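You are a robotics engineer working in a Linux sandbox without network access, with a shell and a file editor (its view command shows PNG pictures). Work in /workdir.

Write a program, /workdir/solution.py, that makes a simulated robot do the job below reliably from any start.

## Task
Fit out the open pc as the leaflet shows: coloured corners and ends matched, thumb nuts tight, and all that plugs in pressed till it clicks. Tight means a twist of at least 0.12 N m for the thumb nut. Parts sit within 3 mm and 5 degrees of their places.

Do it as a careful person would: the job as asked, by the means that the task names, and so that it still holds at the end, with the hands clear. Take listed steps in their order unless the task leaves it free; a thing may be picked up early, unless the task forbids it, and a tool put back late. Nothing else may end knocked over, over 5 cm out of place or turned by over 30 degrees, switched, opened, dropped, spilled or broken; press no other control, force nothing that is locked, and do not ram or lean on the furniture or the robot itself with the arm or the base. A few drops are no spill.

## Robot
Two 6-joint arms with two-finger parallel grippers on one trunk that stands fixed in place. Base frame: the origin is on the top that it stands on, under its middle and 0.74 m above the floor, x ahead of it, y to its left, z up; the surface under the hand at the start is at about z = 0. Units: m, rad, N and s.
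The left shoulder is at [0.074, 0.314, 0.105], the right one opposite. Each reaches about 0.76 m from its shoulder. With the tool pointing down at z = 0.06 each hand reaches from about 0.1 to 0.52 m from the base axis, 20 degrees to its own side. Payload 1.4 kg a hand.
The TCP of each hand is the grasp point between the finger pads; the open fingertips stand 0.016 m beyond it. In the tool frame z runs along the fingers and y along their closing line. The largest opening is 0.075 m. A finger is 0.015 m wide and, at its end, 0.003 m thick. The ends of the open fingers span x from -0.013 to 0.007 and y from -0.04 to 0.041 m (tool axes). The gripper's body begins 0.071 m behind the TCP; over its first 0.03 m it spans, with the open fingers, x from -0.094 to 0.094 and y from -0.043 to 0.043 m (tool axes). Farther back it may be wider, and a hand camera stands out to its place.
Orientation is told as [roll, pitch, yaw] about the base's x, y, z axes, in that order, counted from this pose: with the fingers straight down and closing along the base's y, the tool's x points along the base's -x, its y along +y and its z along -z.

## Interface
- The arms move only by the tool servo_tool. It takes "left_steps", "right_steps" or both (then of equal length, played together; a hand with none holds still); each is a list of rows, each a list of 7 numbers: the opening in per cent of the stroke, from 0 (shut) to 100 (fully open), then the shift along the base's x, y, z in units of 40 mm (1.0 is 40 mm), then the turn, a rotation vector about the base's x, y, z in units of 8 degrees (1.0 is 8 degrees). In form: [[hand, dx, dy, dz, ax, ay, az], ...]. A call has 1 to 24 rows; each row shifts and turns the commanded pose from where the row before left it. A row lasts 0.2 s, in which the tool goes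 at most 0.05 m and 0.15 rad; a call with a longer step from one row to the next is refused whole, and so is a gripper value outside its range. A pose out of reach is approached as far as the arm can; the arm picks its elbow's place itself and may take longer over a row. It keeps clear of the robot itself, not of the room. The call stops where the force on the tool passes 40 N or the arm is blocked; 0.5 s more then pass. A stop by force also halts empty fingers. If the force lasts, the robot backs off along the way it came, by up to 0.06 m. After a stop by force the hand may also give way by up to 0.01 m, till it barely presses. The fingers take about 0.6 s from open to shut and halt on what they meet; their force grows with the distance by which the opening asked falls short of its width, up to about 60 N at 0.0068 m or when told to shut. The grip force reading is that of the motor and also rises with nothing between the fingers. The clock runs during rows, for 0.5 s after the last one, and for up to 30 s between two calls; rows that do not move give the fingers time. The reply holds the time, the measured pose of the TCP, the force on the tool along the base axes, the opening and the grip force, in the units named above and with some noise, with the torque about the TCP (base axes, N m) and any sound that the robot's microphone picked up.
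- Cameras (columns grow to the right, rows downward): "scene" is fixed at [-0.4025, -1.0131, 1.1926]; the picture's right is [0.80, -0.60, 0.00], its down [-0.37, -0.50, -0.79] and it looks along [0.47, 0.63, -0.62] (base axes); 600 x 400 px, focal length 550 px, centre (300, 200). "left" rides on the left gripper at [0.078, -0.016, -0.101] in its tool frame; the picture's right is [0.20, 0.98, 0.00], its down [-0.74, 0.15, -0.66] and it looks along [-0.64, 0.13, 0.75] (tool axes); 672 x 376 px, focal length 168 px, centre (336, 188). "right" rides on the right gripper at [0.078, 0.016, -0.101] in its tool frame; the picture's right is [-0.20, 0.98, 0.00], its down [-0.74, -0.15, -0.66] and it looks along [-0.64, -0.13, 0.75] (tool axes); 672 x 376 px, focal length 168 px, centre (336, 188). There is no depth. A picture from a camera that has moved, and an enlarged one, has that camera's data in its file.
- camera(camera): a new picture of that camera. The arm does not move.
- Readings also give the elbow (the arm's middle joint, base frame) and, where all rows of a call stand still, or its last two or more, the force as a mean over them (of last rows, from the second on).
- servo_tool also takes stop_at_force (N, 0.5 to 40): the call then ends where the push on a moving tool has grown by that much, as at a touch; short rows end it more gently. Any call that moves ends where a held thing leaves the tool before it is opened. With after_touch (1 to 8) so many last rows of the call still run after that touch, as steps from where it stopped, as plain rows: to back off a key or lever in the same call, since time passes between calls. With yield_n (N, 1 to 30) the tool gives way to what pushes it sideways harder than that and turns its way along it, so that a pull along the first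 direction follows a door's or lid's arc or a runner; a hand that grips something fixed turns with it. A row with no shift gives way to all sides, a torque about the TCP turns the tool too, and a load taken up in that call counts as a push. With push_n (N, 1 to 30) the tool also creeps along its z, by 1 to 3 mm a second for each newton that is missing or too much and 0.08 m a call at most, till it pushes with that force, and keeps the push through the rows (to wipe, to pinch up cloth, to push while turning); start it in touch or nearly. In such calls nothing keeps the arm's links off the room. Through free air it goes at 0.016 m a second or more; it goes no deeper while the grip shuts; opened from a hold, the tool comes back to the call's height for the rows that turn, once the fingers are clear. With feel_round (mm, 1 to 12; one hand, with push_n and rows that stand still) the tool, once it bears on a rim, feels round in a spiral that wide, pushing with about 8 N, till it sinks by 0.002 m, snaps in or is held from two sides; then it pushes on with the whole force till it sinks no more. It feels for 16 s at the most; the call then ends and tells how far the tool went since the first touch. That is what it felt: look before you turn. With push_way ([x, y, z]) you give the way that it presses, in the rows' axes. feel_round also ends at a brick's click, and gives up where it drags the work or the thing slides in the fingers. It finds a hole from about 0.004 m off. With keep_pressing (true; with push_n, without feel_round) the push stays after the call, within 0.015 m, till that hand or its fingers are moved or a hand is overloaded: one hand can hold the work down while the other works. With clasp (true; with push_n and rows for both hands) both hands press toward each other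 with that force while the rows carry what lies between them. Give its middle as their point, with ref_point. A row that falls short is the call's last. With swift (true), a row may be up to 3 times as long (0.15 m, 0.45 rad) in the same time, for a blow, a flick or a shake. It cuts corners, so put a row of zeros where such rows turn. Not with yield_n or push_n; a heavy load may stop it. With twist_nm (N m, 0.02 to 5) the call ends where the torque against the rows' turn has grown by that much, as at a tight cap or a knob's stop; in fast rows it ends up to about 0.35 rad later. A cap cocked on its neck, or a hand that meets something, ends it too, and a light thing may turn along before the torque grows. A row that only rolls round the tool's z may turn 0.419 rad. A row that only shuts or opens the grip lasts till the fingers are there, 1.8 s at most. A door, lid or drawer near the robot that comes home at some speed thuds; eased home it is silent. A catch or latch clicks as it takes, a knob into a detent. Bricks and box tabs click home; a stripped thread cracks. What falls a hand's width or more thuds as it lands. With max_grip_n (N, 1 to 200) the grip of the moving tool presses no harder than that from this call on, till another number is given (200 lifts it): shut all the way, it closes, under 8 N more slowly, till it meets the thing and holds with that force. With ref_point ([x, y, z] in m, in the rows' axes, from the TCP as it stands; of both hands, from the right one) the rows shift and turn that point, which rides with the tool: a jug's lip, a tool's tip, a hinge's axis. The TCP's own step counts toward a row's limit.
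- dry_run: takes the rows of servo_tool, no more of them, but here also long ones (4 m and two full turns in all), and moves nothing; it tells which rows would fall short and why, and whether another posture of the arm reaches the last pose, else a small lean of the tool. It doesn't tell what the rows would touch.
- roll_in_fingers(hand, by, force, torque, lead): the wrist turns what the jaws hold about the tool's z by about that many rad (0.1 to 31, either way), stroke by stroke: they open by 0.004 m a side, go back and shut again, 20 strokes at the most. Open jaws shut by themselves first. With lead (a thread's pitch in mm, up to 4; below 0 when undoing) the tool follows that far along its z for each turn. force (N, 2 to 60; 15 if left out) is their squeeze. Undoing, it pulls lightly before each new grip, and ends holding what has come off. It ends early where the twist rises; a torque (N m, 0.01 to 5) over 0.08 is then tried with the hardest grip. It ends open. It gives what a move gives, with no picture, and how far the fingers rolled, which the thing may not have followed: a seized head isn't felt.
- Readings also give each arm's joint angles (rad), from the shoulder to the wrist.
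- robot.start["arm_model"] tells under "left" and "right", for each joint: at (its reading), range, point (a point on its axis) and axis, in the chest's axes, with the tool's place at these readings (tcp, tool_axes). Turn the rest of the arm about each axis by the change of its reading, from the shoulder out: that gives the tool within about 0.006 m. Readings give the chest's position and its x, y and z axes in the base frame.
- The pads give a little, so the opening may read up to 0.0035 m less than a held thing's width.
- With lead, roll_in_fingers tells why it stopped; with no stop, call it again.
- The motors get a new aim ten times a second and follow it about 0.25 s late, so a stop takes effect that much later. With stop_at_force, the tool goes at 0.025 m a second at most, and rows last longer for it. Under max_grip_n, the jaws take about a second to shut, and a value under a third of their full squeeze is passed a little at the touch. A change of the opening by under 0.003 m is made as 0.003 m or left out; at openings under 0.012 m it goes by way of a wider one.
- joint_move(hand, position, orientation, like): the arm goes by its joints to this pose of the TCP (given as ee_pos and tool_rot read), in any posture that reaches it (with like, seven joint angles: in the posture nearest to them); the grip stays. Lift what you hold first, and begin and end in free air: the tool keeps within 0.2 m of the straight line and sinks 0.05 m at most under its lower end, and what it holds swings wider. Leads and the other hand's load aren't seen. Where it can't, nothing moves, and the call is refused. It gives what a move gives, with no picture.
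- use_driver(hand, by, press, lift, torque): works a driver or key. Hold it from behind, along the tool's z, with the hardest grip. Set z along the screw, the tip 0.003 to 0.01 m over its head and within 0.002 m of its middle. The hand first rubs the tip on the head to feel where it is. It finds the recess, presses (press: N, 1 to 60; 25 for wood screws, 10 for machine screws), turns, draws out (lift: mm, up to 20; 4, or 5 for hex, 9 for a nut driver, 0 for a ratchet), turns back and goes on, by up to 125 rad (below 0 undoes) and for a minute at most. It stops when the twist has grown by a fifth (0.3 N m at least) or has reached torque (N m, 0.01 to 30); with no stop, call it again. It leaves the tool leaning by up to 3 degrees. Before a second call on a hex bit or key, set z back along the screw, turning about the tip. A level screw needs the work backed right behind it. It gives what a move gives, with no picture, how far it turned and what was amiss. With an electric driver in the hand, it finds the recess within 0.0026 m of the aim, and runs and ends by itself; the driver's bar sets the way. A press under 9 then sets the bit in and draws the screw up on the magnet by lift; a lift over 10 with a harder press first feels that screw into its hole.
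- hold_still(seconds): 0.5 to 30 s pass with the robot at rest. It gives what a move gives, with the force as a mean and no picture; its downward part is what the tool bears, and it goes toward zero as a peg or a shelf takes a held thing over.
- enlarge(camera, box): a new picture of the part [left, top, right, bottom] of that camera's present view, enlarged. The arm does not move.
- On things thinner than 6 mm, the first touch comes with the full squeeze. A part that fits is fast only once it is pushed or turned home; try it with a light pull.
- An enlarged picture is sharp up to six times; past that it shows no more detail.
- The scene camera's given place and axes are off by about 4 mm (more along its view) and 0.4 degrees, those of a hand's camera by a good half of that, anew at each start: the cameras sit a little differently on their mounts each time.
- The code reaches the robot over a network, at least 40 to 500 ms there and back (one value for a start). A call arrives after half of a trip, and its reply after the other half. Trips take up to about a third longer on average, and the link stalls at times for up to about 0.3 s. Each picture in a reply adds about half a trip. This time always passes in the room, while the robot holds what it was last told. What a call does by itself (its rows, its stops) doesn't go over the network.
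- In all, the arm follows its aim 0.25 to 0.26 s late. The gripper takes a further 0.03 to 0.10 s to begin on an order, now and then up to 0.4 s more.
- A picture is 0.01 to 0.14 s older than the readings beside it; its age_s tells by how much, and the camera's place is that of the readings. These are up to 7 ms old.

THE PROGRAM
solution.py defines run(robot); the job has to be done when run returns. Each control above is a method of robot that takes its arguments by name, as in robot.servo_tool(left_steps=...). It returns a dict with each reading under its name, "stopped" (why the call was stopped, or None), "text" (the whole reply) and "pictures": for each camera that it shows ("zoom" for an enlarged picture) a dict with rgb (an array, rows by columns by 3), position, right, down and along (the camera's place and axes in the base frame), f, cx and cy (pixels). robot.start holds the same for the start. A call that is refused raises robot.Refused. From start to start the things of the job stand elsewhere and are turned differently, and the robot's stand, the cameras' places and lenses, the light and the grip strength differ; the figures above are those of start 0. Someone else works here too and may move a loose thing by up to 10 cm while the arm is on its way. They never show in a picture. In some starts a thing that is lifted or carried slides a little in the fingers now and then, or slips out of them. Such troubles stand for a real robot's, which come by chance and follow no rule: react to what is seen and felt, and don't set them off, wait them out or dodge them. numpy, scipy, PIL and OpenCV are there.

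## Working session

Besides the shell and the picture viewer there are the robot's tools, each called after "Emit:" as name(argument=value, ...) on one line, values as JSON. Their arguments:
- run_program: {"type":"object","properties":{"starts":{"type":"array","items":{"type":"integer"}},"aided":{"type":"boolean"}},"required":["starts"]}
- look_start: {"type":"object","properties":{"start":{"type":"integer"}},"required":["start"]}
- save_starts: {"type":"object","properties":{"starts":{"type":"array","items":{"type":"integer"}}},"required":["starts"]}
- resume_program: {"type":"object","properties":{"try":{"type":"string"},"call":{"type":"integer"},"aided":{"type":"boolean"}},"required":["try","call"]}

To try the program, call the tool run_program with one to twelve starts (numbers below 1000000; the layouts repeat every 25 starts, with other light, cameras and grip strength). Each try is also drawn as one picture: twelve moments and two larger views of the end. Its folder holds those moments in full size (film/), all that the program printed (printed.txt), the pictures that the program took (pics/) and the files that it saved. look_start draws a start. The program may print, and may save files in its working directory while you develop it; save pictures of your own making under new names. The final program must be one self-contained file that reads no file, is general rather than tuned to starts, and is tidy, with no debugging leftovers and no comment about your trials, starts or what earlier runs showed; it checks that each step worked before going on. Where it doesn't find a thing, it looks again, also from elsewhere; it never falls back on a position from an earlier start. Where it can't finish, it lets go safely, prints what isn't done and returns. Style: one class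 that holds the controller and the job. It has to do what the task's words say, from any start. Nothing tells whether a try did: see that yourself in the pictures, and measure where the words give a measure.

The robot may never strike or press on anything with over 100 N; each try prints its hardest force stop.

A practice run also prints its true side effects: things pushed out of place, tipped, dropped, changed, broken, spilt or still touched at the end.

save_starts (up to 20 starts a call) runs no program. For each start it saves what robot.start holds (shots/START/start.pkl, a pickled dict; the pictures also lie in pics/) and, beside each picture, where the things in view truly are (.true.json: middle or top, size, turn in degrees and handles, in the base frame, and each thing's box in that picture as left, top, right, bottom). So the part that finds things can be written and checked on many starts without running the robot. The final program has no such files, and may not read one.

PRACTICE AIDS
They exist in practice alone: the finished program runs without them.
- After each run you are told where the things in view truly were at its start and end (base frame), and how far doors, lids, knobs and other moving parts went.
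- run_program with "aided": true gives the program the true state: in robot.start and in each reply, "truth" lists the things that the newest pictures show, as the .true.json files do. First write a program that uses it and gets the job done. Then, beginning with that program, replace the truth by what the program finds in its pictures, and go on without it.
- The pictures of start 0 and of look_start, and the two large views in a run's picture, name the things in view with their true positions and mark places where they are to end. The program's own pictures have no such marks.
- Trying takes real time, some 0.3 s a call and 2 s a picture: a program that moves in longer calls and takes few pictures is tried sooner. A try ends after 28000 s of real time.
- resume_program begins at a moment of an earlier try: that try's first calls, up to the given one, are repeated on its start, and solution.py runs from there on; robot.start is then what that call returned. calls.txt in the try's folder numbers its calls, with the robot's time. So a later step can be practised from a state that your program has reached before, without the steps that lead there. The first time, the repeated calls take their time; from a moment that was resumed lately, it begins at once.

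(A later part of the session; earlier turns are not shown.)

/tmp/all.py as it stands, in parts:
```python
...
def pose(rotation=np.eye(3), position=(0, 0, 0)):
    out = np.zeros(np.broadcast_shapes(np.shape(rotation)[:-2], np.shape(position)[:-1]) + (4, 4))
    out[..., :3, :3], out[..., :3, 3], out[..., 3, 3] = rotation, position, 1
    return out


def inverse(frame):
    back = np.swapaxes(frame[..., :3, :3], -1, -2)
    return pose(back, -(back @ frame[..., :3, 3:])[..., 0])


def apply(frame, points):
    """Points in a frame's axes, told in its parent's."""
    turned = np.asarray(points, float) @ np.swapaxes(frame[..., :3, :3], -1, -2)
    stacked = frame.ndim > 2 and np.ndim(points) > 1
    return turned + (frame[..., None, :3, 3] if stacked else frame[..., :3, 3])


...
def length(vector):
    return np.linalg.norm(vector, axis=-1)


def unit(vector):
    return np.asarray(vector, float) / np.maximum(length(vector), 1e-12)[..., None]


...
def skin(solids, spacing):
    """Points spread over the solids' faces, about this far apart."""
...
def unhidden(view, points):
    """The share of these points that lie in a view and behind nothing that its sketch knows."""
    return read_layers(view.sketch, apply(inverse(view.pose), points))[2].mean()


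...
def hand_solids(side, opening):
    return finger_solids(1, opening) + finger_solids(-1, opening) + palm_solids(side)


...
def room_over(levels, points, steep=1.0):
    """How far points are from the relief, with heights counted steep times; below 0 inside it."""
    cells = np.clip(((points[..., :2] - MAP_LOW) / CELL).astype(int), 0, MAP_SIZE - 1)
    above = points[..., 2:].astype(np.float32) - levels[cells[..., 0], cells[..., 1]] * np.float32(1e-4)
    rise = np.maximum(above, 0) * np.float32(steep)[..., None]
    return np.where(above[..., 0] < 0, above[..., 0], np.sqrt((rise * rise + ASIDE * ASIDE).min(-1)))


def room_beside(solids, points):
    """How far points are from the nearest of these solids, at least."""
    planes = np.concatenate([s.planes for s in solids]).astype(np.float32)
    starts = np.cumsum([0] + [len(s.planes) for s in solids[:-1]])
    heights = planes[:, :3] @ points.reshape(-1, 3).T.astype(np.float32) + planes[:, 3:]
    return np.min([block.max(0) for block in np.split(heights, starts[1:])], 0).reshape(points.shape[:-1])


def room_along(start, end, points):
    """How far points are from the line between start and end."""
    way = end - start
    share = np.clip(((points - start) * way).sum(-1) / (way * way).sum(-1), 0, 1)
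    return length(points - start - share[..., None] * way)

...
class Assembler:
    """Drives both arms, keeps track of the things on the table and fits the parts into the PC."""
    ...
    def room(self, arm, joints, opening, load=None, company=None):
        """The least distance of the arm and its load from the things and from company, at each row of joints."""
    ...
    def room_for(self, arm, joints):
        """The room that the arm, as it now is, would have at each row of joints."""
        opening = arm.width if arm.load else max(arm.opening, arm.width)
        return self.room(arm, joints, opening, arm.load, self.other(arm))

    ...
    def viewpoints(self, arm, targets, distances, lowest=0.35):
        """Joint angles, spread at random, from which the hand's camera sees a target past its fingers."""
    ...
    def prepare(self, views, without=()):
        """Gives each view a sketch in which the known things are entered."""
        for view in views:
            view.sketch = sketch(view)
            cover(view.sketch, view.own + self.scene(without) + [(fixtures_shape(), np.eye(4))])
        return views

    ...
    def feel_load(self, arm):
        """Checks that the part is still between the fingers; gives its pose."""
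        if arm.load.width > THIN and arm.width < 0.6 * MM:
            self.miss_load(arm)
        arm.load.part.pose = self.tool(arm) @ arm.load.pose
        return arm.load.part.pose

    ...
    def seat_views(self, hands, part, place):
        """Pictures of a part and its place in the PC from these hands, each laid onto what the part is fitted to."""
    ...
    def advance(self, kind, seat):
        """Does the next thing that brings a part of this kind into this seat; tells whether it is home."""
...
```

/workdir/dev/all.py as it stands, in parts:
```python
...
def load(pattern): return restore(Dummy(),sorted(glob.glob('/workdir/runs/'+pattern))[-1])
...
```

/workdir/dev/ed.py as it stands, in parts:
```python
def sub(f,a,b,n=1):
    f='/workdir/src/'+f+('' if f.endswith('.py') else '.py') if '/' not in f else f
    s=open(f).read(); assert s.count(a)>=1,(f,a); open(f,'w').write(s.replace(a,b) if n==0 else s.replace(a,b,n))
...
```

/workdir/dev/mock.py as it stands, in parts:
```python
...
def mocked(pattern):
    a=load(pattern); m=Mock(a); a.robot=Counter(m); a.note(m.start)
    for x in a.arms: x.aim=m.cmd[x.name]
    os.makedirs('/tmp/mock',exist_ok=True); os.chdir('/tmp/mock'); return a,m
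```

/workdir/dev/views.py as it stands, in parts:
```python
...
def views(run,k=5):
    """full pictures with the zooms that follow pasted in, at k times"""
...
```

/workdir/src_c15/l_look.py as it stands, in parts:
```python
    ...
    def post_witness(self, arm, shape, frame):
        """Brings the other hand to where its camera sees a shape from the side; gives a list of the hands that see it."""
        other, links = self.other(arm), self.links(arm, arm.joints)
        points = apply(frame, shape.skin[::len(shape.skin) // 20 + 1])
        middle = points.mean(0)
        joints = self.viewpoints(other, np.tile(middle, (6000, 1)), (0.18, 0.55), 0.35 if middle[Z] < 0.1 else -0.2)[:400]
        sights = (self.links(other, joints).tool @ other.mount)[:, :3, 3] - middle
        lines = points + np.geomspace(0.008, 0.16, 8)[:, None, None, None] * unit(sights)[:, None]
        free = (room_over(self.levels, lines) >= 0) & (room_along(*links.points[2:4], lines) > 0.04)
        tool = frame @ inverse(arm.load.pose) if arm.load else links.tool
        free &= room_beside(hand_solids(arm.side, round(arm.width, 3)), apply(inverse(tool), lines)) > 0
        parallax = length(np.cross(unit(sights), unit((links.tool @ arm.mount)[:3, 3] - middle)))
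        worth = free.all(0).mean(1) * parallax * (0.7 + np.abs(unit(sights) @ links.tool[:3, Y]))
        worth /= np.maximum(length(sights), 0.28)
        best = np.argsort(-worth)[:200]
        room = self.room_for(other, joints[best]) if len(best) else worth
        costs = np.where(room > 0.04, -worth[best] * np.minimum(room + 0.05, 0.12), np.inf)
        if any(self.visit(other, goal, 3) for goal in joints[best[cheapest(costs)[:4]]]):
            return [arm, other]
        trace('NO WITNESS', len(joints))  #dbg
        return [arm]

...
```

```bash
cd /workdir && grep -n -A14 "^def unhidden" src/*.py | cut -d- -f2- | cut -c1-170; grep -n -A22 "^def hand_solids" src/*.py | cut -c1-190; grep -n -A12 "^def room_beside" src/*.py | cut -c1-170; grep -n -A22 "def viewpoints" src/*.py | cut -c1-190;  grep -n -A16 "def visit" src/*.py | cut -c1-190; cat /tmp/m1.py
```

```text
src/d_vision2.py:82:def unhidden(view, points):
83-    """The share of these points that lie in a view and behind nothing that its sketch knows."""
84-    return read_layers(view.sketch, apply(inverse(view.pose), points))[2].mean()
85-
86-
87-def resemblance(views, shape, frames, most=4):
88-    """How well the shape at each of these poses matches the best placed sketches, from 0 to 1."""
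89-    middles = apply(frames, shape.middle)
90-    corners = apply(frames, shape.middle + 0.3 * (shape.high - shape.low) * [[1, 1, 1], [1, -1, 1], [-1, 1, 1], [-1, -1, 1]])
91-    worth = np.zeros((len(views), len(frames)))
92-    for k, view in enumerate(views):
93-        local = apply(inverse(view.pose), corners)
94-        steep = unit(view.pose[:3, 3] - middles)[:, Z]
95-        worth[k] = read_layers(view, local)[2].mean(1) * np.minimum(view.f / np.abs(local[:, 0, Z]) / 600, 1) * (0.4 + steep)
96-    worth *= worth >= np.sort(worth, 0)[-min(most, len(views))]
src/e_arm.py:121:def hand_solids(side, opening):
src/e_arm.py-122-    return finger_solids(1, opening) + finger_solids(-1, opening) + palm_solids(side)
src/e_arm.py-123-
src/e_arm.py-124-
src/e_arm.py-125-@functools.lru_cache(8)
src/e_arm.py-126-def hand_shape(side, opening):
src/e_arm.py-127-    return body(hand_solids(side, opening))
src/e_arm.py-128-
src/e_arm.py-129-
src/e_arm.py-130-@functools.lru_cache(2)
src/e_arm.py-131-def hand_skin(side):
src/e_arm.py-132-    """Points on the shut hand, how they move as it opens, and how much room each needs around it."""
src/e_arm.py-133-    groups = [(skin(finger_solids(way, 0)[part], spacing), way, room) for way in (1, -1)
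src/e_arm.py-134-              for part, spacing, room in ((slice(0, 1), 4 * MM, 0), (slice(1, 2), 9 * MM, 2 * MM),
src/e_arm.py-135-                                          (slice(2, 4), 16 * MM, 5 * MM))]
src/e_arm.py-136-    groups.append((skin(palm_solids(side), 20 * MM), 0, 8 * MM))
src/e_arm.py-137-    return Record(points=np.concatenate([g[0] for g in groups]),
src/e_arm.py-138-                  opens=np.concatenate([np.tile([0, g[1] / 2, 0], (len(g[0]), 1)) for g in groups]),
src/e_arm.py-139-                  room=np.concatenate([np.full(len(g[0]), g[2]) for g in groups]))
src/e_arm.py-140-
src/e_arm.py-141-
src/e_arm.py-142-@functools.lru_cache(1)
src/e_arm.py-143-def fixtures_shape():
src/f_map.py:43:def room_beside(solids, points):
src/f_map.py-44-    """How far points are from the nearest of these solids, at least."""
src/f_map.py-45-    planes = np.concatenate([s.planes for s in solids]).astype(np.float32)
src/f_map.py-46-    starts = np.cumsum([0] + [len(s.planes) for s in solids[:-1]])
src/f_map.py-47-    heights = planes[:, :3] @ points.reshape(-1, 3).T.astype(np.float32) + planes[:, 3:]
src/f_map.py-48-    return np.min([block.max(0) for block in np.split(heights, starts[1:])], 0).reshape(points.shape[:-1])
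src/f_map.py-49-
src/f_map.py-50-
src/f_map.py-51-def room_along(start, end, points):
src/f_map.py-52-    """How far points are from the line between start and end."""
src/f_map.py-53-    way = end - start
src/f_map.py-54-    share = np.clip(((points - start) * way).sum(-1) / (way * way).sum(-1), 0, 1)
src/f_map.py-55-    return length(points - start - share[..., None] * way)
src/g_robot.py:314:    def viewpoints(self, arm, targets, distances, lowest=0.35):
src/g_robot.py-315-        """Joint angles, spread at random, from which the hand's camera sees a target past its fingers."""
src/g_robot.py-316-        count = len(targets)
src/g_robot.py-317-        draw = lambda low, high: self.random.uniform(low, high, count)
src/g_robot.py-318-        heading, rise = draw(-math.pi, math.pi), np.arcsin(draw(lowest, 1))
src/g_robot.py-319-        ray = -np.stack([np.cos(rise) * np.cos(heading), np.cos(rise) * np.sin(heading), np.sin(rise)], -1)
src/g_robot.py-320-        in_camera = axes_from([0, -0.55, 1], [0, 1, 0])
src/g_robot.py-321-        turn = axes_from(ray, self.random.normal(size=(count, 3))) @ in_camera.T
src/g_robot.py-322-        joints = self.solve(arm, pose(turn, targets - ray * draw(*distances)[:, None]) @ inverse(arm.mount))
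src/g_robot.py-323-        return joints[(self.reach(arm, joints) > 0.08) & (np.abs(joints[:, 4] - math.pi / 2) < 0.8)]
src/g_robot.py:257:    def visit(self, arm, goal, rest):
src/g_robot.py-258-        """Goes to these joint angles if there is a clear way within the arm's reach; tells whether it got there."""
src/g_robot.py-259-        waypoints = self.route(arm, goal)
src/g_robot.py-260-        if waypoints is None:
src/g_robot.py-261-            return False
src/g_robot.py-262-        reply = self.send(arm, self.paced(arm, waypoints), rest)
src/g_robot.py-263-        if reply["stopped"]:
src/g_robot.py-264-            self.unhindered(arm, reply)
src/g_robot.py-265-        return not reply["halt"]
src/g_robot.py-266-
src/g_robot.py-267-    def posture(self, arm, heading, radius, height, tilt):
src/g_robot.py-268-        """Joint angles with the hand at this radius and heading (outward is positive) from its shoulder."""
src/g_robot.py-269-        turn = spin(Z, arm.side * heading)
src/g_robot.py-270-        place = shoulder(arm.side) * [1, 1, 0] + turn @ [radius, 0, height]
src/g_robot.py-271-        return unchain(arm.side, pose(turn @ spin(Y, -tilt) @ DOWNWARD, place))
src/g_robot.py-272-
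src/g_robot.py-273-    def parking(self, arm):
exec(open('/workdir/dev/mock.py').read())
os.makedirs('/tmp/mk',exist_ok=True); os.chdir('/tmp/mk')
a,m=mocked('043_start26/state_*stock.pkl'); print(job(a,[(6,0)],300,600))
```

```bash
cd /workdir && cat dev/mock.py | cut -c1-220; grep -n -A22 "^def palm_solids" src/e_arm.py | cut -c1-170
```

```text
# flow test without the simulator: ideal arms, pictures drawn from the models
exec(open('/workdir/dev/all.py').read())
import copy
class Mock:
    class Refused(Exception): pass
    def __init__(s,a):
        s.a=a; s.cmd={x.name:chain(x.side,x.joints).tool for x in a.arms}; s.w={x.name:x.width for x in a.arms}; s.held={x.name:None for x in a.arms}
        s.world=[Record(shape=t.shape,pose=t.pose.copy(),kind=t.kind,inn=False) for t in [a.pc]+a.things if t.pose is not None]; s.turn=0; s.start=s.reply()
    def tool(s,x): return s.a.links(x,unchain(x.side,s.cmd[x.name])).tool
    def reply(s,**k):
        r=dict(stopped=None,time_s=0,**k)
        for x in s.a.arms:
            T=s.cmd[x.name]; n=x.name
            r.update({n+'_ee_pos':T[:3,3],n+'_tool_rot':Rotation.from_matrix(T[:3,:3]@DOWNWARD).as_euler('xyz'),n+'_joint angles':np.insert(unchain(x.side,T),2,0),n+'_gripper_width':s.w[n],n+'_wrist_force':[0,0,0],n+'_ft
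        return r
    def seat(s,t):
        P=s.world[0].pose
        for q in t.kind.seats:
            if length(apply(P,q)-t.pose[:3,3])<.006+t.kind.proud: return aligned(t.kind,P@pose(position=q),t.pose)
    def servo_tool(s,twist_nm=None,**k):
        (key,rows),=k.items(); n=key[:-6]; x=s.a.arms[n=='right']; out={}
        assert 1<=len(rows)<=24
        for r in rows:
            if length(np.array(r[1:4]))*.04>.05 or length(np.array(r[4:]))*8*DEG>.15: raise s.Refused('long row')
        for r in rows:
            T=s.cmd[n]; s.cmd[n]=pose(exp_rot(np.array(r[4:])*8*DEG)@T[:3,:3],T[:3,3]+np.array(r[1:4])*.04); T=s.tool(x); o=r[0]/100*STROKE
            if o>0: s.w[n]=o; s.held[n]=None
            elif not s.held[n]:
                s.w[n]=0
                for t in s.world[1:]:
                    if t.kind and len(t.kind.seats):
                        p=apply(inverse(T)@t.pose,skin(t.shape.solids,.002)); p=p[(np.abs(p[:,0])<.007)&(np.abs(p[:,2]-.006)<.01)&(np.abs(p[:,1])<.04)]
                        if len(p): s.w[n]=np.ptp(p[:,1])-.001; s.held[n]=(t,inverse(T)@t.pose)
            if s.held[n] and not twist_nm:
                t,F=s.held[n]; t.pose=T@F; q=s.seat(t)
                if q is not None and t.pose[2,3]<q[2,3]+t.kind.proud:
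                    d=q[2,3]+t.kind.proud-t.pose[2,3]; t.pose=shifted(t.pose,d*UP); s.held[n]=(t,inverse(T)@t.pose) if 0 else s.held[n]
                    if t.kind.clicks and not t.inn: t.inn=True; out['heard']='snap'
        r=s.reply(**out)
        if twist_nm:
            t=s.held[n][0]; q=s.seat(t); t.pose[2,3]=max(q[2,3],t.pose[2,3]-.001)
            if t.pose[2,3]<=q[2,3]: r['stopped']='the torque grew'
        return r
    def joint_move(s,hand,position,orientation,like): s.cmd[hand]=pose(Rotation.from_euler('xyz',orientation).as_matrix()@DOWNWARD,position); return s.reply()
    def hold_still(s,seconds): return s.reply()
    def enlarge(s,camera,box):
        x=s.a.arms[camera=='right']; L=x.lens; z=L.size[0]/(box[2]-box[0]); T=s.tool(x); E=T@x.mount; o=s.a.other(x)
        v=Record(f=L.f*z,centre=(L.centre-box[:2])*z,size=L.size); px=pixel_grid(L.size,1).reshape(-1,2)
        scene=[(t.shape,t.pose) for t in s.world]+[(fingers_shape(round(s.w[x.name],4)),T),(hand_shape(o.side,round(s.w[o.name],4)),s.tool(o))]
        h=cast(v,[(sh,inverse(E)@f) for sh,f in scene],px); P=PAINT_TABLE[np.where(h.thing<0,1,np.where(h.paint==0,2,h.paint))]
        b=P[:,0]+.25*(h.normal@E[:3,:3].T)@[.5,.3,.8]; g=b-(P[:,1]+P[:,2])/3
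        rgb=np.clip((np.exp(np.c_[g+P[:,1],g,g+P[:,2]])*1.08-.08)*x.white,0,255).reshape(L.size[1],L.size[0],3).astype(np.uint8)
        C=s.cmd[x.name]@x.given_mount
        return dict(pictures=dict(zoom=dict(rgb=rgb,f=v.f,cx=v.centre[0],cy=v.centre[1],position=C[:3,3],along=C[:3,2],down=C[:3,1])))
def mocked(pattern):
    a=load(pattern); m=Mock(a); a.robot=Counter(m); a.note(m.start)
    for x in a.arms: x.aim=m.cmd[x.name]
    os.makedirs('/tmp/mock',exist_ok=True); os.chdir('/tmp/mock'); return a,m
111:def palm_solids(side):
112-    """The gripper's body, its motor, and the camera on its stalk."""
113-    y = -18 * side
114-    stalk = [(x, v + dv, z + dz) for x, v, z in ((-20, 0, -130), (80, y, -116)) for dv, dz in 7 * np.array(SIGNS)]
115-    return (box("finger", (-94, 7), (-43, 43), (-101, -71)) + rod("finger", -44, 0, [(-200, 32), (-101, 32)], 8)
116-            + box("finger", (-92, -60), (-20, 20), (-125, -101)) + [hull("finger", stalk)]
117-            + box("finger", (72, 110), span(y, 17), (-132, -94)))
118-
119-
120-@functools.lru_cache(64)
121-def hand_solids(side, opening):
122-    return finger_solids(1, opening) + finger_solids(-1, opening) + palm_solids(side)
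123-
124-
125-@functools.lru_cache(8)
126-def hand_shape(side, opening):
127-    return body(hand_solids(side, opening))
128-
129-
130-@functools.lru_cache(2)
131-def hand_skin(side):
132-    """Points on the shut hand, how they move as it opens, and how much room each needs around it."""
133-    groups = [(skin(finger_solids(way, 0)[part], spacing), way, room) for way in (1, -1)
```

```bash
cd /workdir && ls runs/056_start81/*.pkl runs/056_start67/*.pkl | cut -c1-80; cat dev/ed.py; cat > /tmp/w1.py <<'E'
exec(open('/workdir/dev/mock.py').read())
import sys,time,io,contextlib
def one(pat,step,seed):
    a,m=mocked(pat); a.random=np.random.default_rng(seed); out=[]
    real=Assembler.sight_seat
    class Done(BaseException): pass
    def ss(s,hands,place):
        arm=hands[0]; s.feel_load(arm); views=s.seat_views(hands,arm.load.part,place); p=arm.load.part
        if len(views)>1:
            v=s.prepare(views[1:])[0]; pts=apply(p.pose,p.shape.skin); s_=unit(v.pose[:3,3]-pts.mean(0)); o=unit(views[0].pose[:3,3]-pts.mean(0))
            out.append((unhidden(v,pts),length(np.cross(s_,o)),length(v.pose[:3,3]-pts.mean(0))))
        else: out.append((0,0,0))
        raise Done
    Assembler.sight_seat=ss
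    try:
        with contextlib.redirect_stdout(io.StringIO()):
            k=a.kinds[step[0]]
            for _ in range(8): a.advance(k,k.seats[step[1]])
    except Done: pass
    except Trouble as t: print(t)
    Assembler.sight_seat=real
    return out[0] if out else None
for pat,step in (('056_start77/state_0342*',(2,3)),('056_start81/state_*after_2_0*',(2,1)),('056_start81/state_*after_1_0*',(2,0)),('056_start67/state_*after_1_0*',(2,0))):
    t=time.process_time(); print(pat,[np.round(one(pat,step,s),2).tolist() for s in range(3)],round(time.process_time()-t))
E
python3 /tmp/w1.py 2>&1 | tail -8 | cut -c1-200
```

```text
runs/056_start67/state_0052_after_0_0.pkl
runs/056_start67/state_0103_after_1_0.pkl
runs/056_start67/state_0211_trouble.pkl
runs/056_start67/state_0297_after_2_0.pkl
runs/056_start67/state_0368_after_2_1.pkl
runs/056_start67/state_0441_after_2_2.pkl
runs/056_start67/state_0531_after_2_3.pkl
runs/056_start81/state_0074_after_0_0.pkl
runs/056_start81/state_0129_after_1_0.pkl
runs/056_start81/state_0264_trouble.pkl
runs/056_start81/state_0301_trouble.pkl
runs/056_start81/state_0376_after_2_0.pkl
runs/056_start81/state_0497_trouble.pkl
runs/056_start81/state_0533_after_2_1.pkl
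def sub(f,a,b,n=1):
    f='/workdir/src/'+f+('' if f.endswith('.py') else '.py') if '/' not in f else f
    s=open(f).read(); assert s.count(a)>=1,(f,a); open(f,'w').write(s.replace(a,b) if n==0 else s.replace(a,b,n))
def between(f,a,b,new):
    f='/workdir/src/'+f+('' if f.endswith('.py') else '.py') if '/' not in f else f
    s=open(f).read(); i=s.index(a); j=s.index(b,i+1) if b else len(s); open(f,'w').write(s[:i]+new+s[j:])
056_start77/state_0342* [[0.93, 0.44, 0.36], [0.74, 0.67, 0.32], [0.83, 0.55, 0.34]] 29
056_start81/state_*after_2_0* [[0.72, 0.36, 0.46], [0, 0, 0], [0, 0, 0]] 14
056_start81/state_*after_1_0* [[0.71, 0.99, 0.37], [0.59, 0.99, 0.35], [0.69, 0.98, 0.35]] 28
056_start67/state_*after_1_0* [[0.1, 0.86, 0.48], [0, 0, 0], [0.0, 0.41, 0.47]] 26
```

```bash
cd /workdir && python3 - <<'E'
exec(open('dev/ed.py').read())
sub('l_look','np.geomspace(0.008, 0.16, 8)','np.geomspace(0.008, 0.2, 24)')
E
python3 /tmp/w1.py 2>&1 | tail -8 | cut -c1-200; grep -n -A28 "def rate_seats" src/j_plan.py | cut -c1-190
```

```text
056_start77/state_0342* [[0.93, 0.44, 0.36], [0.74, 0.67, 0.32], [0.83, 0.55, 0.34]] 28
056_start81/state_*after_2_0* [[0.72, 0.36, 0.46], [0.0, 0.8, 0.45], [0.24, 0.76, 0.49]] 16
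056_start81/state_*after_1_0* [[0.59, 0.98, 0.38], [0.59, 0.99, 0.35], [0.69, 0.98, 0.35]] 28
056_start67/state_*after_1_0* [[0.1, 0.86, 0.48], [0.0, 0.48, 0.49], [0.0, 0.41, 0.47]] 27
32:    def rate_seats(self, arm, kind, frames, grips):
33-        """What it costs to press a part home, for each of its poses there and each grip."""
34-        tools = (frames[:, None] @ grips.pose).reshape(-1, 4, 4)
35-        costs = self.rate(arm, tools, *np.tile([grips.width, grips.opening], len(frames)), kind.entry + 0.012)
36-        lead = deflection(arm.side, self.solve(arm, tools), -kind.force * UP)
37-        costs += (30 if math.isinf(kind.snug) else 80) * np.maximum((lead / MOST_LEAD).max(1) - 0.85, 0)
38-        costs += (2 + kind.force / 6) * (1 + tools[:, Z, Z])
39-        lever = length(apply(grips.pose, PAD)[:, :2])
40-        askew = (lever / (0.012 + 0.25 * kind.shape.high[:2].max())) ** 2 * (0.25 + kind.force / 48)
41-        jams = 0.13 / kind.entry * (kind.clicks & (lever > 0.026))
42-        return costs.reshape(len(frames), -1) + grips.cost + askew + jams
43-
44-    def raised(self, frame, grips):
45-        """The grips for a part that lies in this pose, raised where the fingertips would meet what is under it."""
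46-        tips = apply(frame @ grips.pose, fingertips(grips.opening))
47-        rise = np.clip(1.2 * MM - room_over(self.levels, tips - 0.01 * UP).min(1) - 0.01, 0, 3 * MM)
48-        grips = grips.copy()
49-        grips.pose = grips.approach = shifted(grips.pose, rise[:, None] * frame[Z, :3])
50-        grips.cost += rise / (2 * MM)
51-        return grips
52-
53-    def picks(self, arm, part, askew):
54-        """A part's grips with what it costs to pick it up in each.
55-
56-        If need be the fingers close askew and wider, and so turn the part into the grip."""
57-        grips = self.raised(part.pose, part.kind.grips)
58-        grips.cost = self.rate_picks(arm, part.kind, part.pose[None], grips)[0]
59-        upper = np.nonzero((part.pose @ grips.pose)[:, Z, Z] < -0.3)[0]
60-        if askew and len(upper):
```

```bash
cd /workdir && cat > /tmp/w2.py <<'E'
exec(open('/workdir/dev/mock.py').read())
import sys,time,io,contextlib
class Done(BaseException): pass
def pw(self, arm, shape, frame):
    if not arm.load or frame[2,3]>0.06: return real(self,arm,shape,frame)
    other, links = self.other(arm), self.links(arm, arm.joints)
    points = apply(frame, shape.skin[::len(shape.skin) // 20 + 1]); middle = points.mean(0)
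    allj = self.viewpoints(other, np.tile(middle, (60000, 1)), (0.18, 0.6), 0.2)
    joints=allj[:3000]
    sights = (self.links(other, joints).tool @ other.mount)[:, :3, 3] - middle
    lines = points + np.geomspace(0.008, 0.2, 24)[:, None, None, None] * unit(sights)[:, None]
    f1 = (room_over(self.levels, lines) >= 0).all(0); f2= (room_along(*links.points[2:4], lines) > 0.04).all(0)
    tool = frame @ inverse(arm.load.pose)
    f3 = (room_beside(hand_solids(arm.side, round(arm.width, 3)), apply(inverse(tool), lines)) > 0).all(0)
    vis=(f1&f2&f3).mean(1); room=self.room_for(other,joints)
    parallax = length(np.cross(unit(sights), unit((links.tool @ arm.mount)[:3, 3] - middle)))
    sys.stderr.write('%s middle %s tool z %s x %s n %d\n'%(arm.name,middle.round(3),tool[:3,2].round(2),tool[:3,0].round(2),len(allj)))
    ok=room>0.04
    for n in (400,3000):
        w=(vis*parallax/np.maximum(length(sights),.28)*ok)[:n]
        for i in np.argsort(-w)[:3]: sys.stderr.write('  n%d vis %.2f (%.2f %.2f %.2f) par %.2f dist %.2f room %.3f dir %s\n'%(n,vis[i],f1[i].mean(),f2[i].mean(),f3[i].mean(),parallax[i],length(sights[i]),room[i],unit(sights[i]).round(2)))
    raise Done
real=Assembler.post_witness; Assembler.post_witness=pw
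for pat,step in (('056_start81/state_*after_2_0*',(2,1)),('056_start67/state_*after_1_0*',(2,0))):
  for seed in (0,1):
    a,m=mocked(pat); a.random=np.random.default_rng(seed)
    try:
        with contextlib.redirect_stdout(io.StringIO()):
            k=a.kinds[step[0]]
            for _ in range(8): a.advance(k,k.seats[step[1]])
    except Done: pass
E
python3 /tmp/w2.py 2>&1 | tail -40 | cut -c1-200
```

```text
left middle [0.5 0.  0.1] tool z [ 0.6  0.6 -0.6] x [0.4 0.4 0.8] n 3563
  n400 vis 0.40 (1.00 1.00 0.40) par 0.80 dist 0.43 room 0.040 dir [-0.9 -0.3  0.4]
  n400 vis 0.50 (1.00 0.90 0.55) par 0.42 dist 0.48 room 0.057 dir [-0.4 -0.5  0.8]
  n400 vis 0.25 (1.00 1.00 0.25) par 0.76 dist 0.46 room 0.040 dir [-0.9 -0.3  0.4]
  n3000 vis 0.40 (1.00 1.00 0.40) par 0.85 dist 0.40 room 0.040 dir [-0.9 -0.3  0.3]
  n3000 vis 0.40 (1.00 1.00 0.40) par 0.77 dist 0.41 room 0.040 dir [-0.9 -0.2  0.4]
  n3000 vis 0.40 (1.00 1.00 0.40) par 0.83 dist 0.45 room 0.040 dir [-0.9 -0.3  0.3]
left middle [0.5 0.  0.1] tool z [ 0.6  0.6 -0.6] x [0.4 0.4 0.8] n 3447
  n400 vis 0.40 (1.00 1.00 0.40) par 0.77 dist 0.40 room 0.040 dir [-0.9 -0.2  0.4]
  n400 vis 0.25 (1.00 1.00 0.25) par 0.77 dist 0.47 room 0.053 dir [-0.8 -0.3  0.4]
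  n400 vis 0.25 (1.00 1.00 0.25) par 0.76 dist 0.47 room 0.064 dir [-0.8 -0.3  0.4]
  n3000 vis 0.40 (1.00 1.00 0.40) par 0.87 dist 0.39 room 0.041 dir [-0.9 -0.3  0.2]
  n3000 vis 0.40 (1.00 1.00 0.40) par 0.77 dist 0.40 room 0.040 dir [-0.9 -0.2  0.4]
  n3000 vis 0.55 (1.00 1.00 0.55) par 0.44 dist 0.32 room 0.044 dir [-0.2 -0.5  0.8]
right middle [ 0.5 -0.1  0.1] tool z [ 0.5 -0.5 -0.7] x [ 0.5 -0.5  0.7] n 3581
  n400 vis 0.50 (1.00 1.00 0.50) par 0.92 dist 0.39 room 0.050 dir [-0.9  0.4  0.2]
  n400 vis 0.20 (1.00 1.00 0.20) par 0.84 dist 0.49 room 0.079 dir [-0.3  0.8  0.5]
  n400 vis 0.20 (1.00 1.00 0.20) par 0.81 dist 0.48 room 0.068 dir [-0.3  0.8  0.5]
  n3000 vis 0.50 (1.00 1.00 0.50) par 0.92 dist 0.39 room 0.050 dir [-0.9  0.4  0.2]
  n3000 vis 0.50 (1.00 1.00 0.50) par 0.92 dist 0.40 room 0.045 dir [-0.9  0.4  0.2]
  n3000 vis 0.45 (1.00 1.00 0.45) par 0.87 dist 0.40 room 0.040 dir [-0.9  0.3  0.3]
right middle [ 0.5 -0.1  0.1] tool z [ 0.5 -0.5 -0.7] x [ 0.5 -0.5  0.7] n 3630
  n400 vis 0.35 (1.00 1.00 0.35) par 0.90 dist 0.40 room 0.046 dir [-0.9  0.4  0.3]
  n400 vis 0.25 (1.00 1.00 0.25) par 0.81 dist 0.47 room 0.065 dir [-0.3  0.8  0.5]
  n400 vis 0.15 (1.00 1.00 0.15) par 0.81 dist 0.45 room 0.041 dir [-0.8  0.4  0.4]
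  n3000 vis 0.35 (1.00 1.00 0.35) par 0.90 dist 0.40 room 0.046 dir [-0.9  0.4  0.3]
  n3000 vis 0.30 (1.00 1.00 0.30) par 0.93 dist 0.40 room 0.044 dir [-0.9  0.4  0.2]
  n3000 vis 0.30 (1.00 1.00 0.30) par 0.89 dist 0.40 room 0.043 dir [-0.9  0.4  0.3]
```

```bash
cd /workdir && grep -E "^\[(42[0-5]|40[0-9]|410)\]" runs/056_start81/log.txt | cut -c1-150; python3 - <<'E'
import cv2,numpy as np
r='runs/056_start81/'
z=lambda f,x,y:cv2.resize(cv2.imread(r+f+'.jpg')[y-47:y+47,x-84:x+84],None,fx=4,fy=4,interpolation=cv2.INTER_CUBIC)
ims=[cv2.imread(r+'v0424_base0.jpg'),cv2.imread(r+'v0425_base0.jpg'),z('v0425_load0',310,195),z('v0425_load1',320,180),cv2.imread(r+'v0398_shown0.jpg'),cv2.imread(r+'v0398_shown1.jpg')]
cv2.imwrite('/tmp/b.png',np.vstack([np.hstack(ims[i:i+2]) for i in (0,2,4)]))
E
```

```text
[405]    register left found 0.40 [-0.1 -0.1 -0. ] [ 1.3 -2.  -1.5]
[405]    register left found 0.62 [-0.  -0.4  0. ] [ 1.  -2.1 -1.3]
[406]    register right found 0.41 [ 0.1 -0.2  0.2] [-0.2  1.1  0.8]
[406] load thumb nut views 2 found 0.38 width 15.3 [ 0.  -0.5  0.  -0.3  0.1  0.7]
[409]    register left found 0.40 [-0.1 -0.1 -0.1] [ 1.3 -2.2 -1.4]
[409]    register left found 0.62 [-0.  -0.4  0.1] [ 1.1 -2.1 -1.1]
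[410]    register right found 0.41 [ 0.2 -0.2  0.2] [-0.2  1.2  0.7]
[410] load thumb nut views 2 found 0.35 width 15.3 [ 0.  -0.1  0.  -0.2  0.1  0.3]
[423] touch aimed [0. 0.] 
[423]   seen [-0.1 -0.4 -0.2  0.3 -0.6  7.9] height 7.9 F [-0.1 -2.5  3.8] rim
[424]    register left found 0.50 [ 0.1 -0.1 -0. ] [ 1.1 -1.  -0.4]
[425]    register right found 0.39 [ 0.2 -0.2  0.2] [-0.3  1.4  0.8]
[425]    register right found 0.53 [ 0.1 -0.1  0.2] [-0.3  1.4  0.2]
[425] load thumb nut views 2 found 0.35 width 15.3 [-0.   0.2 -0.   0.   0.1  0. ]
[425]   seen [ 0.  -0.7 -0.2  1.1  0.2  8.8] height 8.9 F [-0.1 -2.5  3.8] rim
```

View /tmp/b.png

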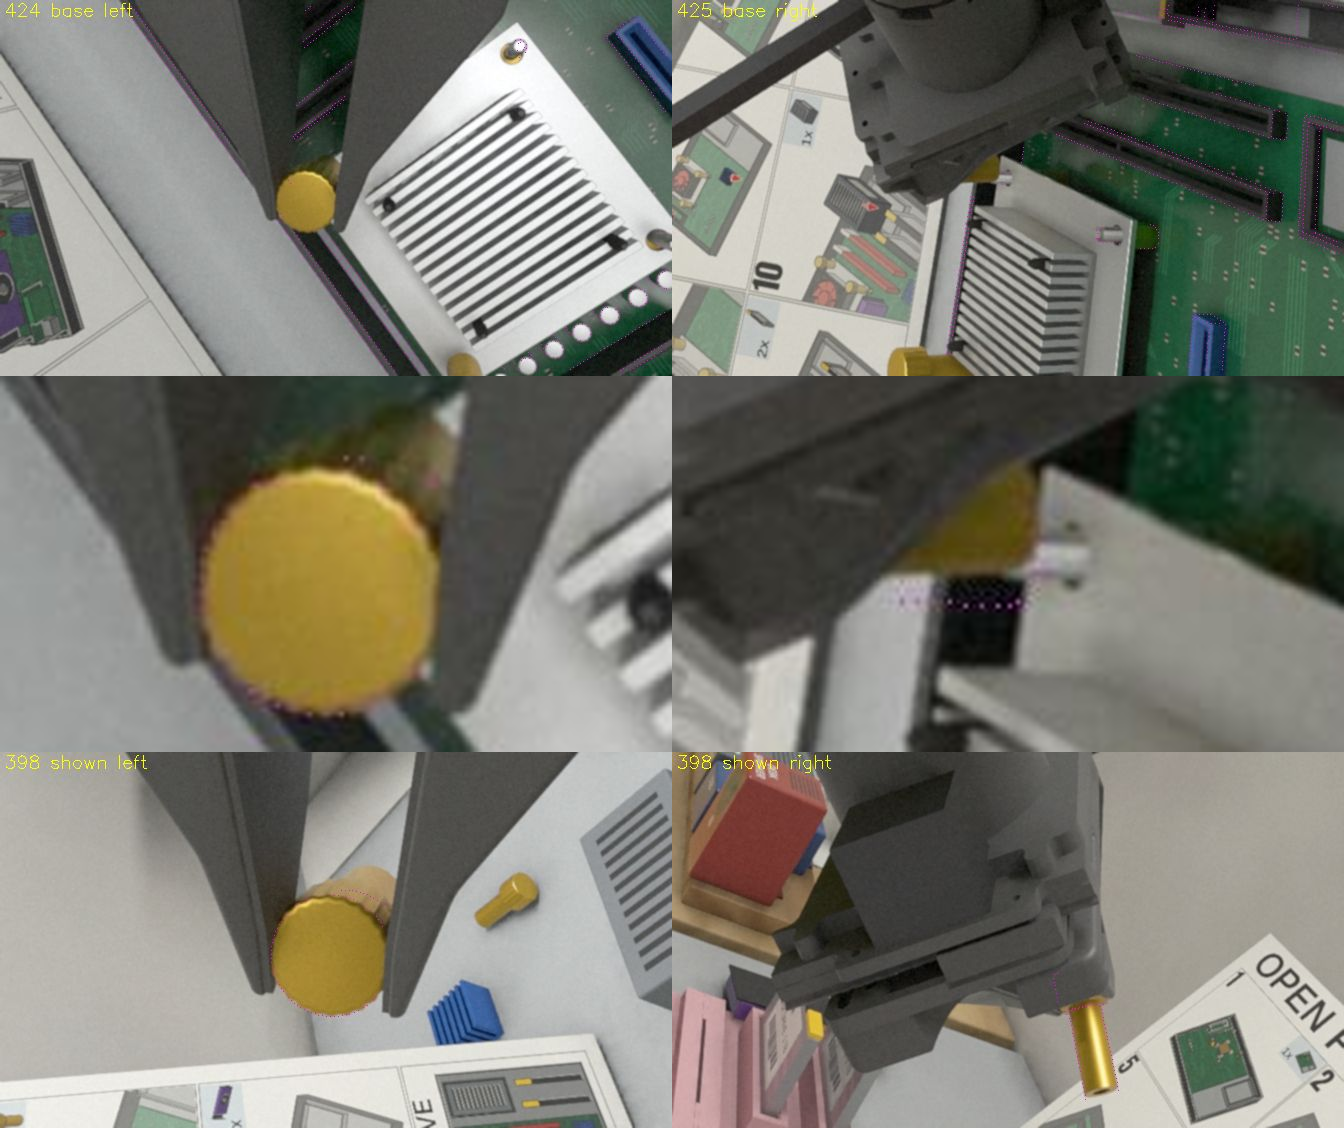

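```bash
cd /workdir && sed -n '/^def fit(/,/^def register/p' src/d_vision.py src/d_vision2.py | head -150 | cut -c1-170; grep -n -A10 "^def slack_of" src/*.py | cut -d- -f3- | cut -c1-170; ls runs/056_start81/pics | sed -n '1,6p'; ls runs/056_start81/pics | wc -l; grep -n "raw.pk" exp/dev.py | cut -c1-250
```

```text
def fit(views, shape, guess, spread, others=(), rounds=3, most=400):
    """Lays a shape's edges on those of the views.

    guess is its pose and spread the covariance of a step from there; others are shapes with poses
    that may hide it or lie behind it. Gives the pose, what the views tell of it, the count of
    points on its edges that show, and the share of these that were found."""
    prior = np.linalg.inv(spread)
    frame, unsure = guess, spread
    out = Record(pose=guess, information=np.zeros((6, 6)), found=0.0, count=0)
    for turn in range(rounds):
        rows, offsets, merits, count = [], [], [], 0
        for view in views:
            to_camera = inverse(view.pose)
            scene = [(s, to_camera @ f) for s, f in [(shape, frame), *view.own, *others]]
            marks = outline(view, scene, most)
            if len(marks.edge) < 6:
                continue
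            motion = edge_motion(view, scene[0][1], marks)
            sway = np.sqrt(np.einsum("ni,ij,nj->n", motion, unsure, motion))
            reach = int(np.clip(2.5 * np.percentile(sway, 80) + 3, 6, 70))
            offset, merit = find_edges(view, marks, reach, 6)
            rows.append(motion)
            offsets.append(offset)
            merits.append(merit)
            count += marks.count
        if not rows:
            return out
        motion, offset, merit = np.concatenate(rows), np.concatenate(offsets), np.concatenate(merits)
        step, information, found = settle(motion, offset, merit, prior, gap(guess, frame), unsure, turn == 0)
        frame = nudged(frame, step)
        out = Record(pose=frame, information=information, found=found, count=count)
        if turn > 0 and np.abs(motion @ step).max() < 1.0:
            break
        moved = np.outer(step, step) * 0.1
        unsure = np.linalg.inv(prior + information / 25) + moved
    return out


def settle(motion, offset, merit, prior, drift, unsure, search):
    """The step that brings most outline points onto good edges, tried from several beginnings."""
    sway = math.sqrt(np.einsum("ni,ij,nj->", motion, unsure, motion) / len(motion))
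    steps = np.zeros((1, 6))
    if search and sway > 1.5:
        root = np.linalg.cholesky(unsure)
        _, modes = np.linalg.eigh(root.T @ motion.T @ motion @ root)
        grid = np.linspace(-2.6, 2.6, int(np.clip(2.2 * sway, 7, 27)) // 2 * 2 + 1)
        trial = np.array(list(itertools.product(grid, grid))) @ (root @ modes[:, -2:]).T
        some = slice(None, None, max(1, len(motion) // 150))
        miss = offset[some] - (trial @ motion[some].T)[..., None]
        score = (merit[some] / (1 + (miss / max(2.0, 0.25 * sway)) ** 2)).max(2).mean(1)
        score = score.reshape(len(grid), -1).astype(np.float32)
        tops = np.nonzero((score >= cv2.dilate(score, np.ones((3, 3)))).ravel())[0]
        steps = np.r_[steps, trial[tops[np.argsort(-score.ravel()[tops])[:4]]]]
    share = min(1.0, 40 / len(motion))
    width = max(0.4 * sway, 2.0)
    for _ in range(16):
        miss = offset - (steps @ motion.T)[..., None]
        pull = merit * np.exp(-0.5 * (miss / width) ** 2)
        total = pull.sum(2) + 0.12
        weight = pull.sum(2) / total * share / width ** 2
        target = (pull * miss).sum(2) / total * share / width ** 2
        information = (motion.T * weight[:, None]) @ motion
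        slope = target @ motion - (steps + drift) @ prior
        steps = steps + np.linalg.solve(information + prior, slope[..., None])[..., 0]
        width = max(0.75 * width, 1.0)
    miss = offset - (steps @ motion.T)[..., None]
    found = (merit * np.exp(-0.5 * (miss / 1.5) ** 2)).max(2).mean(1)
    best = np.argmax(found - 0.004 * np.einsum("si,ij,sj->s", steps + drift, prior, steps + drift))
    return steps[best], information[best], float(found[best])



def root(information, floor):
    """Weights for a step, from what is known of it and the least doubt that remains."""
    return np.linalg.cholesky(np.linalg.inv(np.linalg.inv(information + np.eye(6)) + floor)).T


def on_level(view, pixels, height):
    """Where the rays of these pixels reach this height."""
    direction = rays(view, pixels) @ view.pose[:3, :3].T
    return view.pose[:3, 3] + direction * (height - view.pose[2, 3]) / np.minimum(direction[:, 2:], -1e-3)


def shown(view, points):
    """The share of these points that lie in the view."""
    pixels = project(view, apply(inverse(view.pose), points))
    return ((pixels > 0) & (pixels < view.size)).all(-1).mean(-1)


def table_colour(views):
    """The colour in which a camera shows the grey table, from the pixels that look at its near part."""
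    colours = []
    for view in views:
        ends = on_level(view, pixel_grid(view.size, 6).reshape(-1, 2), 0)
        colours.append(view.rgb[3::6, 3::6].reshape(-1, 3)[(np.abs(ends[:, :2] - [0.24, 0]) < [0.22, 0.6]).all(1)])
    colours = np.concatenate(colours).astype(np.float32)
    white = np.full(3, 140.0)
    for brightness, colour in ((0.8, 0.25), (0.6, 0.15), (0.5, 0.08), (0.4, 0.05)):
        tone = tones(colours, white)
        white = np.median(colours[(np.abs(tone[:, 0]) < brightness) & (length(tone[:, 1:]) < colour)], 0)
    return white


# ---------------------------------------------------------------- finding shapes

PROBES = 40
SEARCH_ORDER = ["red", "blue", "green", "metal", "slate", "black", "yellow"]
DIRECTIONS = np.array([(math.sqrt(1 - z * z) * math.cos(2.4 * k), math.sqrt(1 - z * z) * math.sin(2.4 * k), z)
                       for k, z in enumerate(np.linspace(-0.99, 0.99, 80))])


def pixel_grid(size, step):
    return np.stack(np.meshgrid(*[np.arange(step / 2, n, step) for n in size]), -1)


def template(shape, direction):
    """What a shape shows from one side: points on its faces, just outside it, and on and along its edges."""
    if direction not in shape.templates:
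        extent = length(shape.high - shape.low)
        distance = max(0.3, 1.5 * extent)
        camera = pose(axes_from(-DIRECTIONS[direction], [1, 2, 3]), shape.middle + distance * DIRECTIONS[direction])
        view = Record(f=260 * distance / extent, centre=np.full(2, 150.0), size=np.full(2, 300))
        scene = [(shape, inverse(camera))]
        pixels = pixel_grid(view.size, 5).reshape(-1, 2)
        hit = cast(view, scene, pixels)
        painted = np.nonzero(hit.paint)[0]
        painted = painted[np.argsort(hit.paint[painted], kind="stable")]
        weights = np.cumsum(np.bincount(hit.paint)[hit.paint[painted]] ** -0.55)
        faces = painted[np.searchsorted(weights, (np.arange(PROBES) + 0.5) / PROBES * weights[-1])]
        marks = outline(view, scene, 400, 3.0)
        pick = lambda among: among[np.linspace(0, len(among) - 1, PROBES).astype(int)]
        beyond = cast(view, scene, np.concatenate([marks.pixels + k * marks.across for k in (-3, 3)])).thing < 0
        rim = pick(np.nonzero(beyond)[0])
        rim, outward = rim % len(marks.edge), np.where(rim < len(marks.edge), -1, 1)[:, None]
        edges = np.r_[rim[::2], pick(np.arange(len(marks.edge)))[::2]]
        along = unit(np.diff(shape.ends[marks.edge[edges]], axis=1)[:, 0])
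        shape.templates[direction] = (
            np.r_[apply(camera, rays(view, pixels[faces]) * hit.depth[faces, None]),
                  marks.local[rim] + (3 * MM + 0.02 * extent) * outward * marks.across[rim] @ camera[:3, :2].T,
                  marks.local[edges], marks.local[edges] + MM * along].astype(np.float32),
            np.r_[hit.paint[faces], marks.paints[rim].max(1)])
    return shape.templates[direction]


def sketch(view, step=2):
    """A coarse version of a view: its tones, the run of its edges, and the depth of what is known in it."""
    tone = tones(cv2.GaussianBlur(view.rgb, (0, 0), 0.4 * step).astype(np.float32), view.white)
    dx, dy = (cv2.Sobel(tone, -1, *order, scale=step / 16) for order in ((1, 0), (0, 1)))
    xx, yy, xy = (dx * dx).sum(2), (dy * dy).sum(2), (dx * dy).sum(2)
    field = np.dstack([yy - xx, -2 * xy, xx + yy]) / (xx + yy + 0.04 ** 2)[..., None]
src/f_plan.py:27:def slack_of(frame, slide=1):
    """The covariance of a step of a part that was gripped to have this pose in the tool's axes, and may have slid."""
    across = math.sqrt(slide)
    return about(pose(position=-PAD) @ frame, doubt([across, 3 * slide, across], [2 * slide, 0.8 * across, 2 * slide]))


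def holding(load, frame, height):
    """The tool's pose at which a held part is this high over a pose."""
    return shifted(frame, height * UP) @ inverse(load.pose)


000_left.json
000_left.png
000_right.json
000_right.png
000_scene.json
000_scene.png
232
49:        e=gap(arm.aim,chain(arm.side,arm.joints).tool); _pk.dump((CUR[0].robot.n,arm.side,unchain(arm.side,arm.aim),arm.joints,arm.force,arm.torque,arm.load and arm.load.part.kind.name),open('raw.pk','ab')); AUDIT.append((length(e[3:])/MM,length(e
```

```bash
cd /workdir && sed -n '/^def home_in/,/^def [a-z]*(/p' src/d_vision2.py | cut -c1-170; sed -n '/^def likeness/,/^def [a-z]*(/p;/^def resemblance/,/^def [a-z_]*(/p' src/d_vision2.py | cut -c1-170 | sed -n '10,50p'; ls runs/056_start81/pics | tail -12; cat runs/056_start81/pics/$(ls runs/056_start81/pics | grep json | tail -1); grep -n -E "^ *(39[5-9]|42[3-5])" runs/056_start81/calls.txt | cut -c1-220
```

```text
def home_in(views, shape, guess, spread, others, random, enough=0.45, wide=None, clearly=1.1):
    """Fits a shape to the views; where its edges are not found at once, searches widely for a clearly better pose."""
    fits = [fit(views, shape, guess, spread, others, 5)]
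    if fits[0].found >= enough:
        return fits[0]
    coarse, spread = [sketch(view, 4) for view in views], spread if wide is None else wide
    for view, own in zip(views, coarse):
        cover(own, view.own + others)
    fits += [fit(views, shape, frame, spread / 9, others, 5) for frame in hunt(coarse, shape, guess, spread, random)]
    looks = resemblance(coarse, shape, np.array([seen.pose for seen in fits]))
    merits = np.sqrt(np.maximum(looks, 0) + 0.02) * [seen.found for seen in fits]
    merits[0] *= clearly
    return fits[merits.argmax()]


def move_view(view, shift):
    view.pose, view.tool = shift @ view.pose, shift @ view.tool
    view.own = [(view.own[0][0], view.tool)] + view.own[1:]


def register(view, shape, frame, point, others, random):
    worth *= worth >= np.sort(worth, 0)[-min(most, len(views))]
    total, weight = np.zeros(len(frames)), np.full(len(frames), 0.15)
    for view, own in zip(views, worth):
        chosen = np.nonzero(own > 0.1)[0]
        if len(chosen) == 0:
            continue
        seen = (inverse(view.pose) @ frames[chosen]).astype(np.float32)
        sides, index = np.unique(((inverse(seen)[:, :3, 3] - shape.middle) @ DIRECTIONS.T).argmax(1), return_inverse=True)
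        points, paints = (np.array(column)[index] for column in zip(*[template(shape, side) for side in sides]))
        values, pixels, shows = read_layers(view, apply(seen, points))
        face, rim, edge, ahead = (slice(k * PROBES, (k + 1) * PROBES) for k in range(4))
        like = likeness(values[:, :2 * PROBES], paints)
        dx, dy = np.moveaxis(pixels[:, ahead] - pixels[:, edge], -1, 0)
        run = (values[:, edge, 3] * (dx * dx - dy * dy) + values[:, edge, 4] * 2 * dx * dy) / (dx * dx + dy * dy + 1e-9)
        spill = like[:, rim] * (1 - likeness(np.zeros(3), paints[:, rim]))
        colour, spill, run = ((value * shows[:, part]).sum(1) / (shows[:, part].sum(1) + 2)
                              for value, part in ((like[:, face], face), (spill, rim), (run, edge)))
        share = own[chosen] * shows.mean(1)
        total[chosen] += share * colour ** 1.5 * (1 - 0.7 * spill) * (0.2 + np.maximum(run, -0.1))
        weight[chosen] += share
    return total / weight


def hints(views, paint, allowed, random, count):
547_zoom.json
547_zoom.png
551_zoom.json
551_zoom.png
552_zoom.json
552_zoom.png
562_zoom.json
562_zoom.png
563_zoom.json
563_zoom.png
567_zoom.json
567_zoom.png
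{"position": [0.1868, 0.1602, 0.0725], "right": [0.9935, 0.0777, -0.0822], "down": [0.092, -0.1317, 0.987], "along": [0.0658, -0.9883, -0.1379], "f": 1010.1, "cx": 334.2, "cy": 270.5, "age_s": 0.026}395:395 775.7 s servo_tool
396:396 780.6 s servo_tool
397:397 780.8 s enlarge
398:398 781.1 s enlarge
399:399 786.2 s servo_tool
423:423 833.8 s servo_tool
424:424 834.0 s enlarge
425:425 834.4 s enlarge
```

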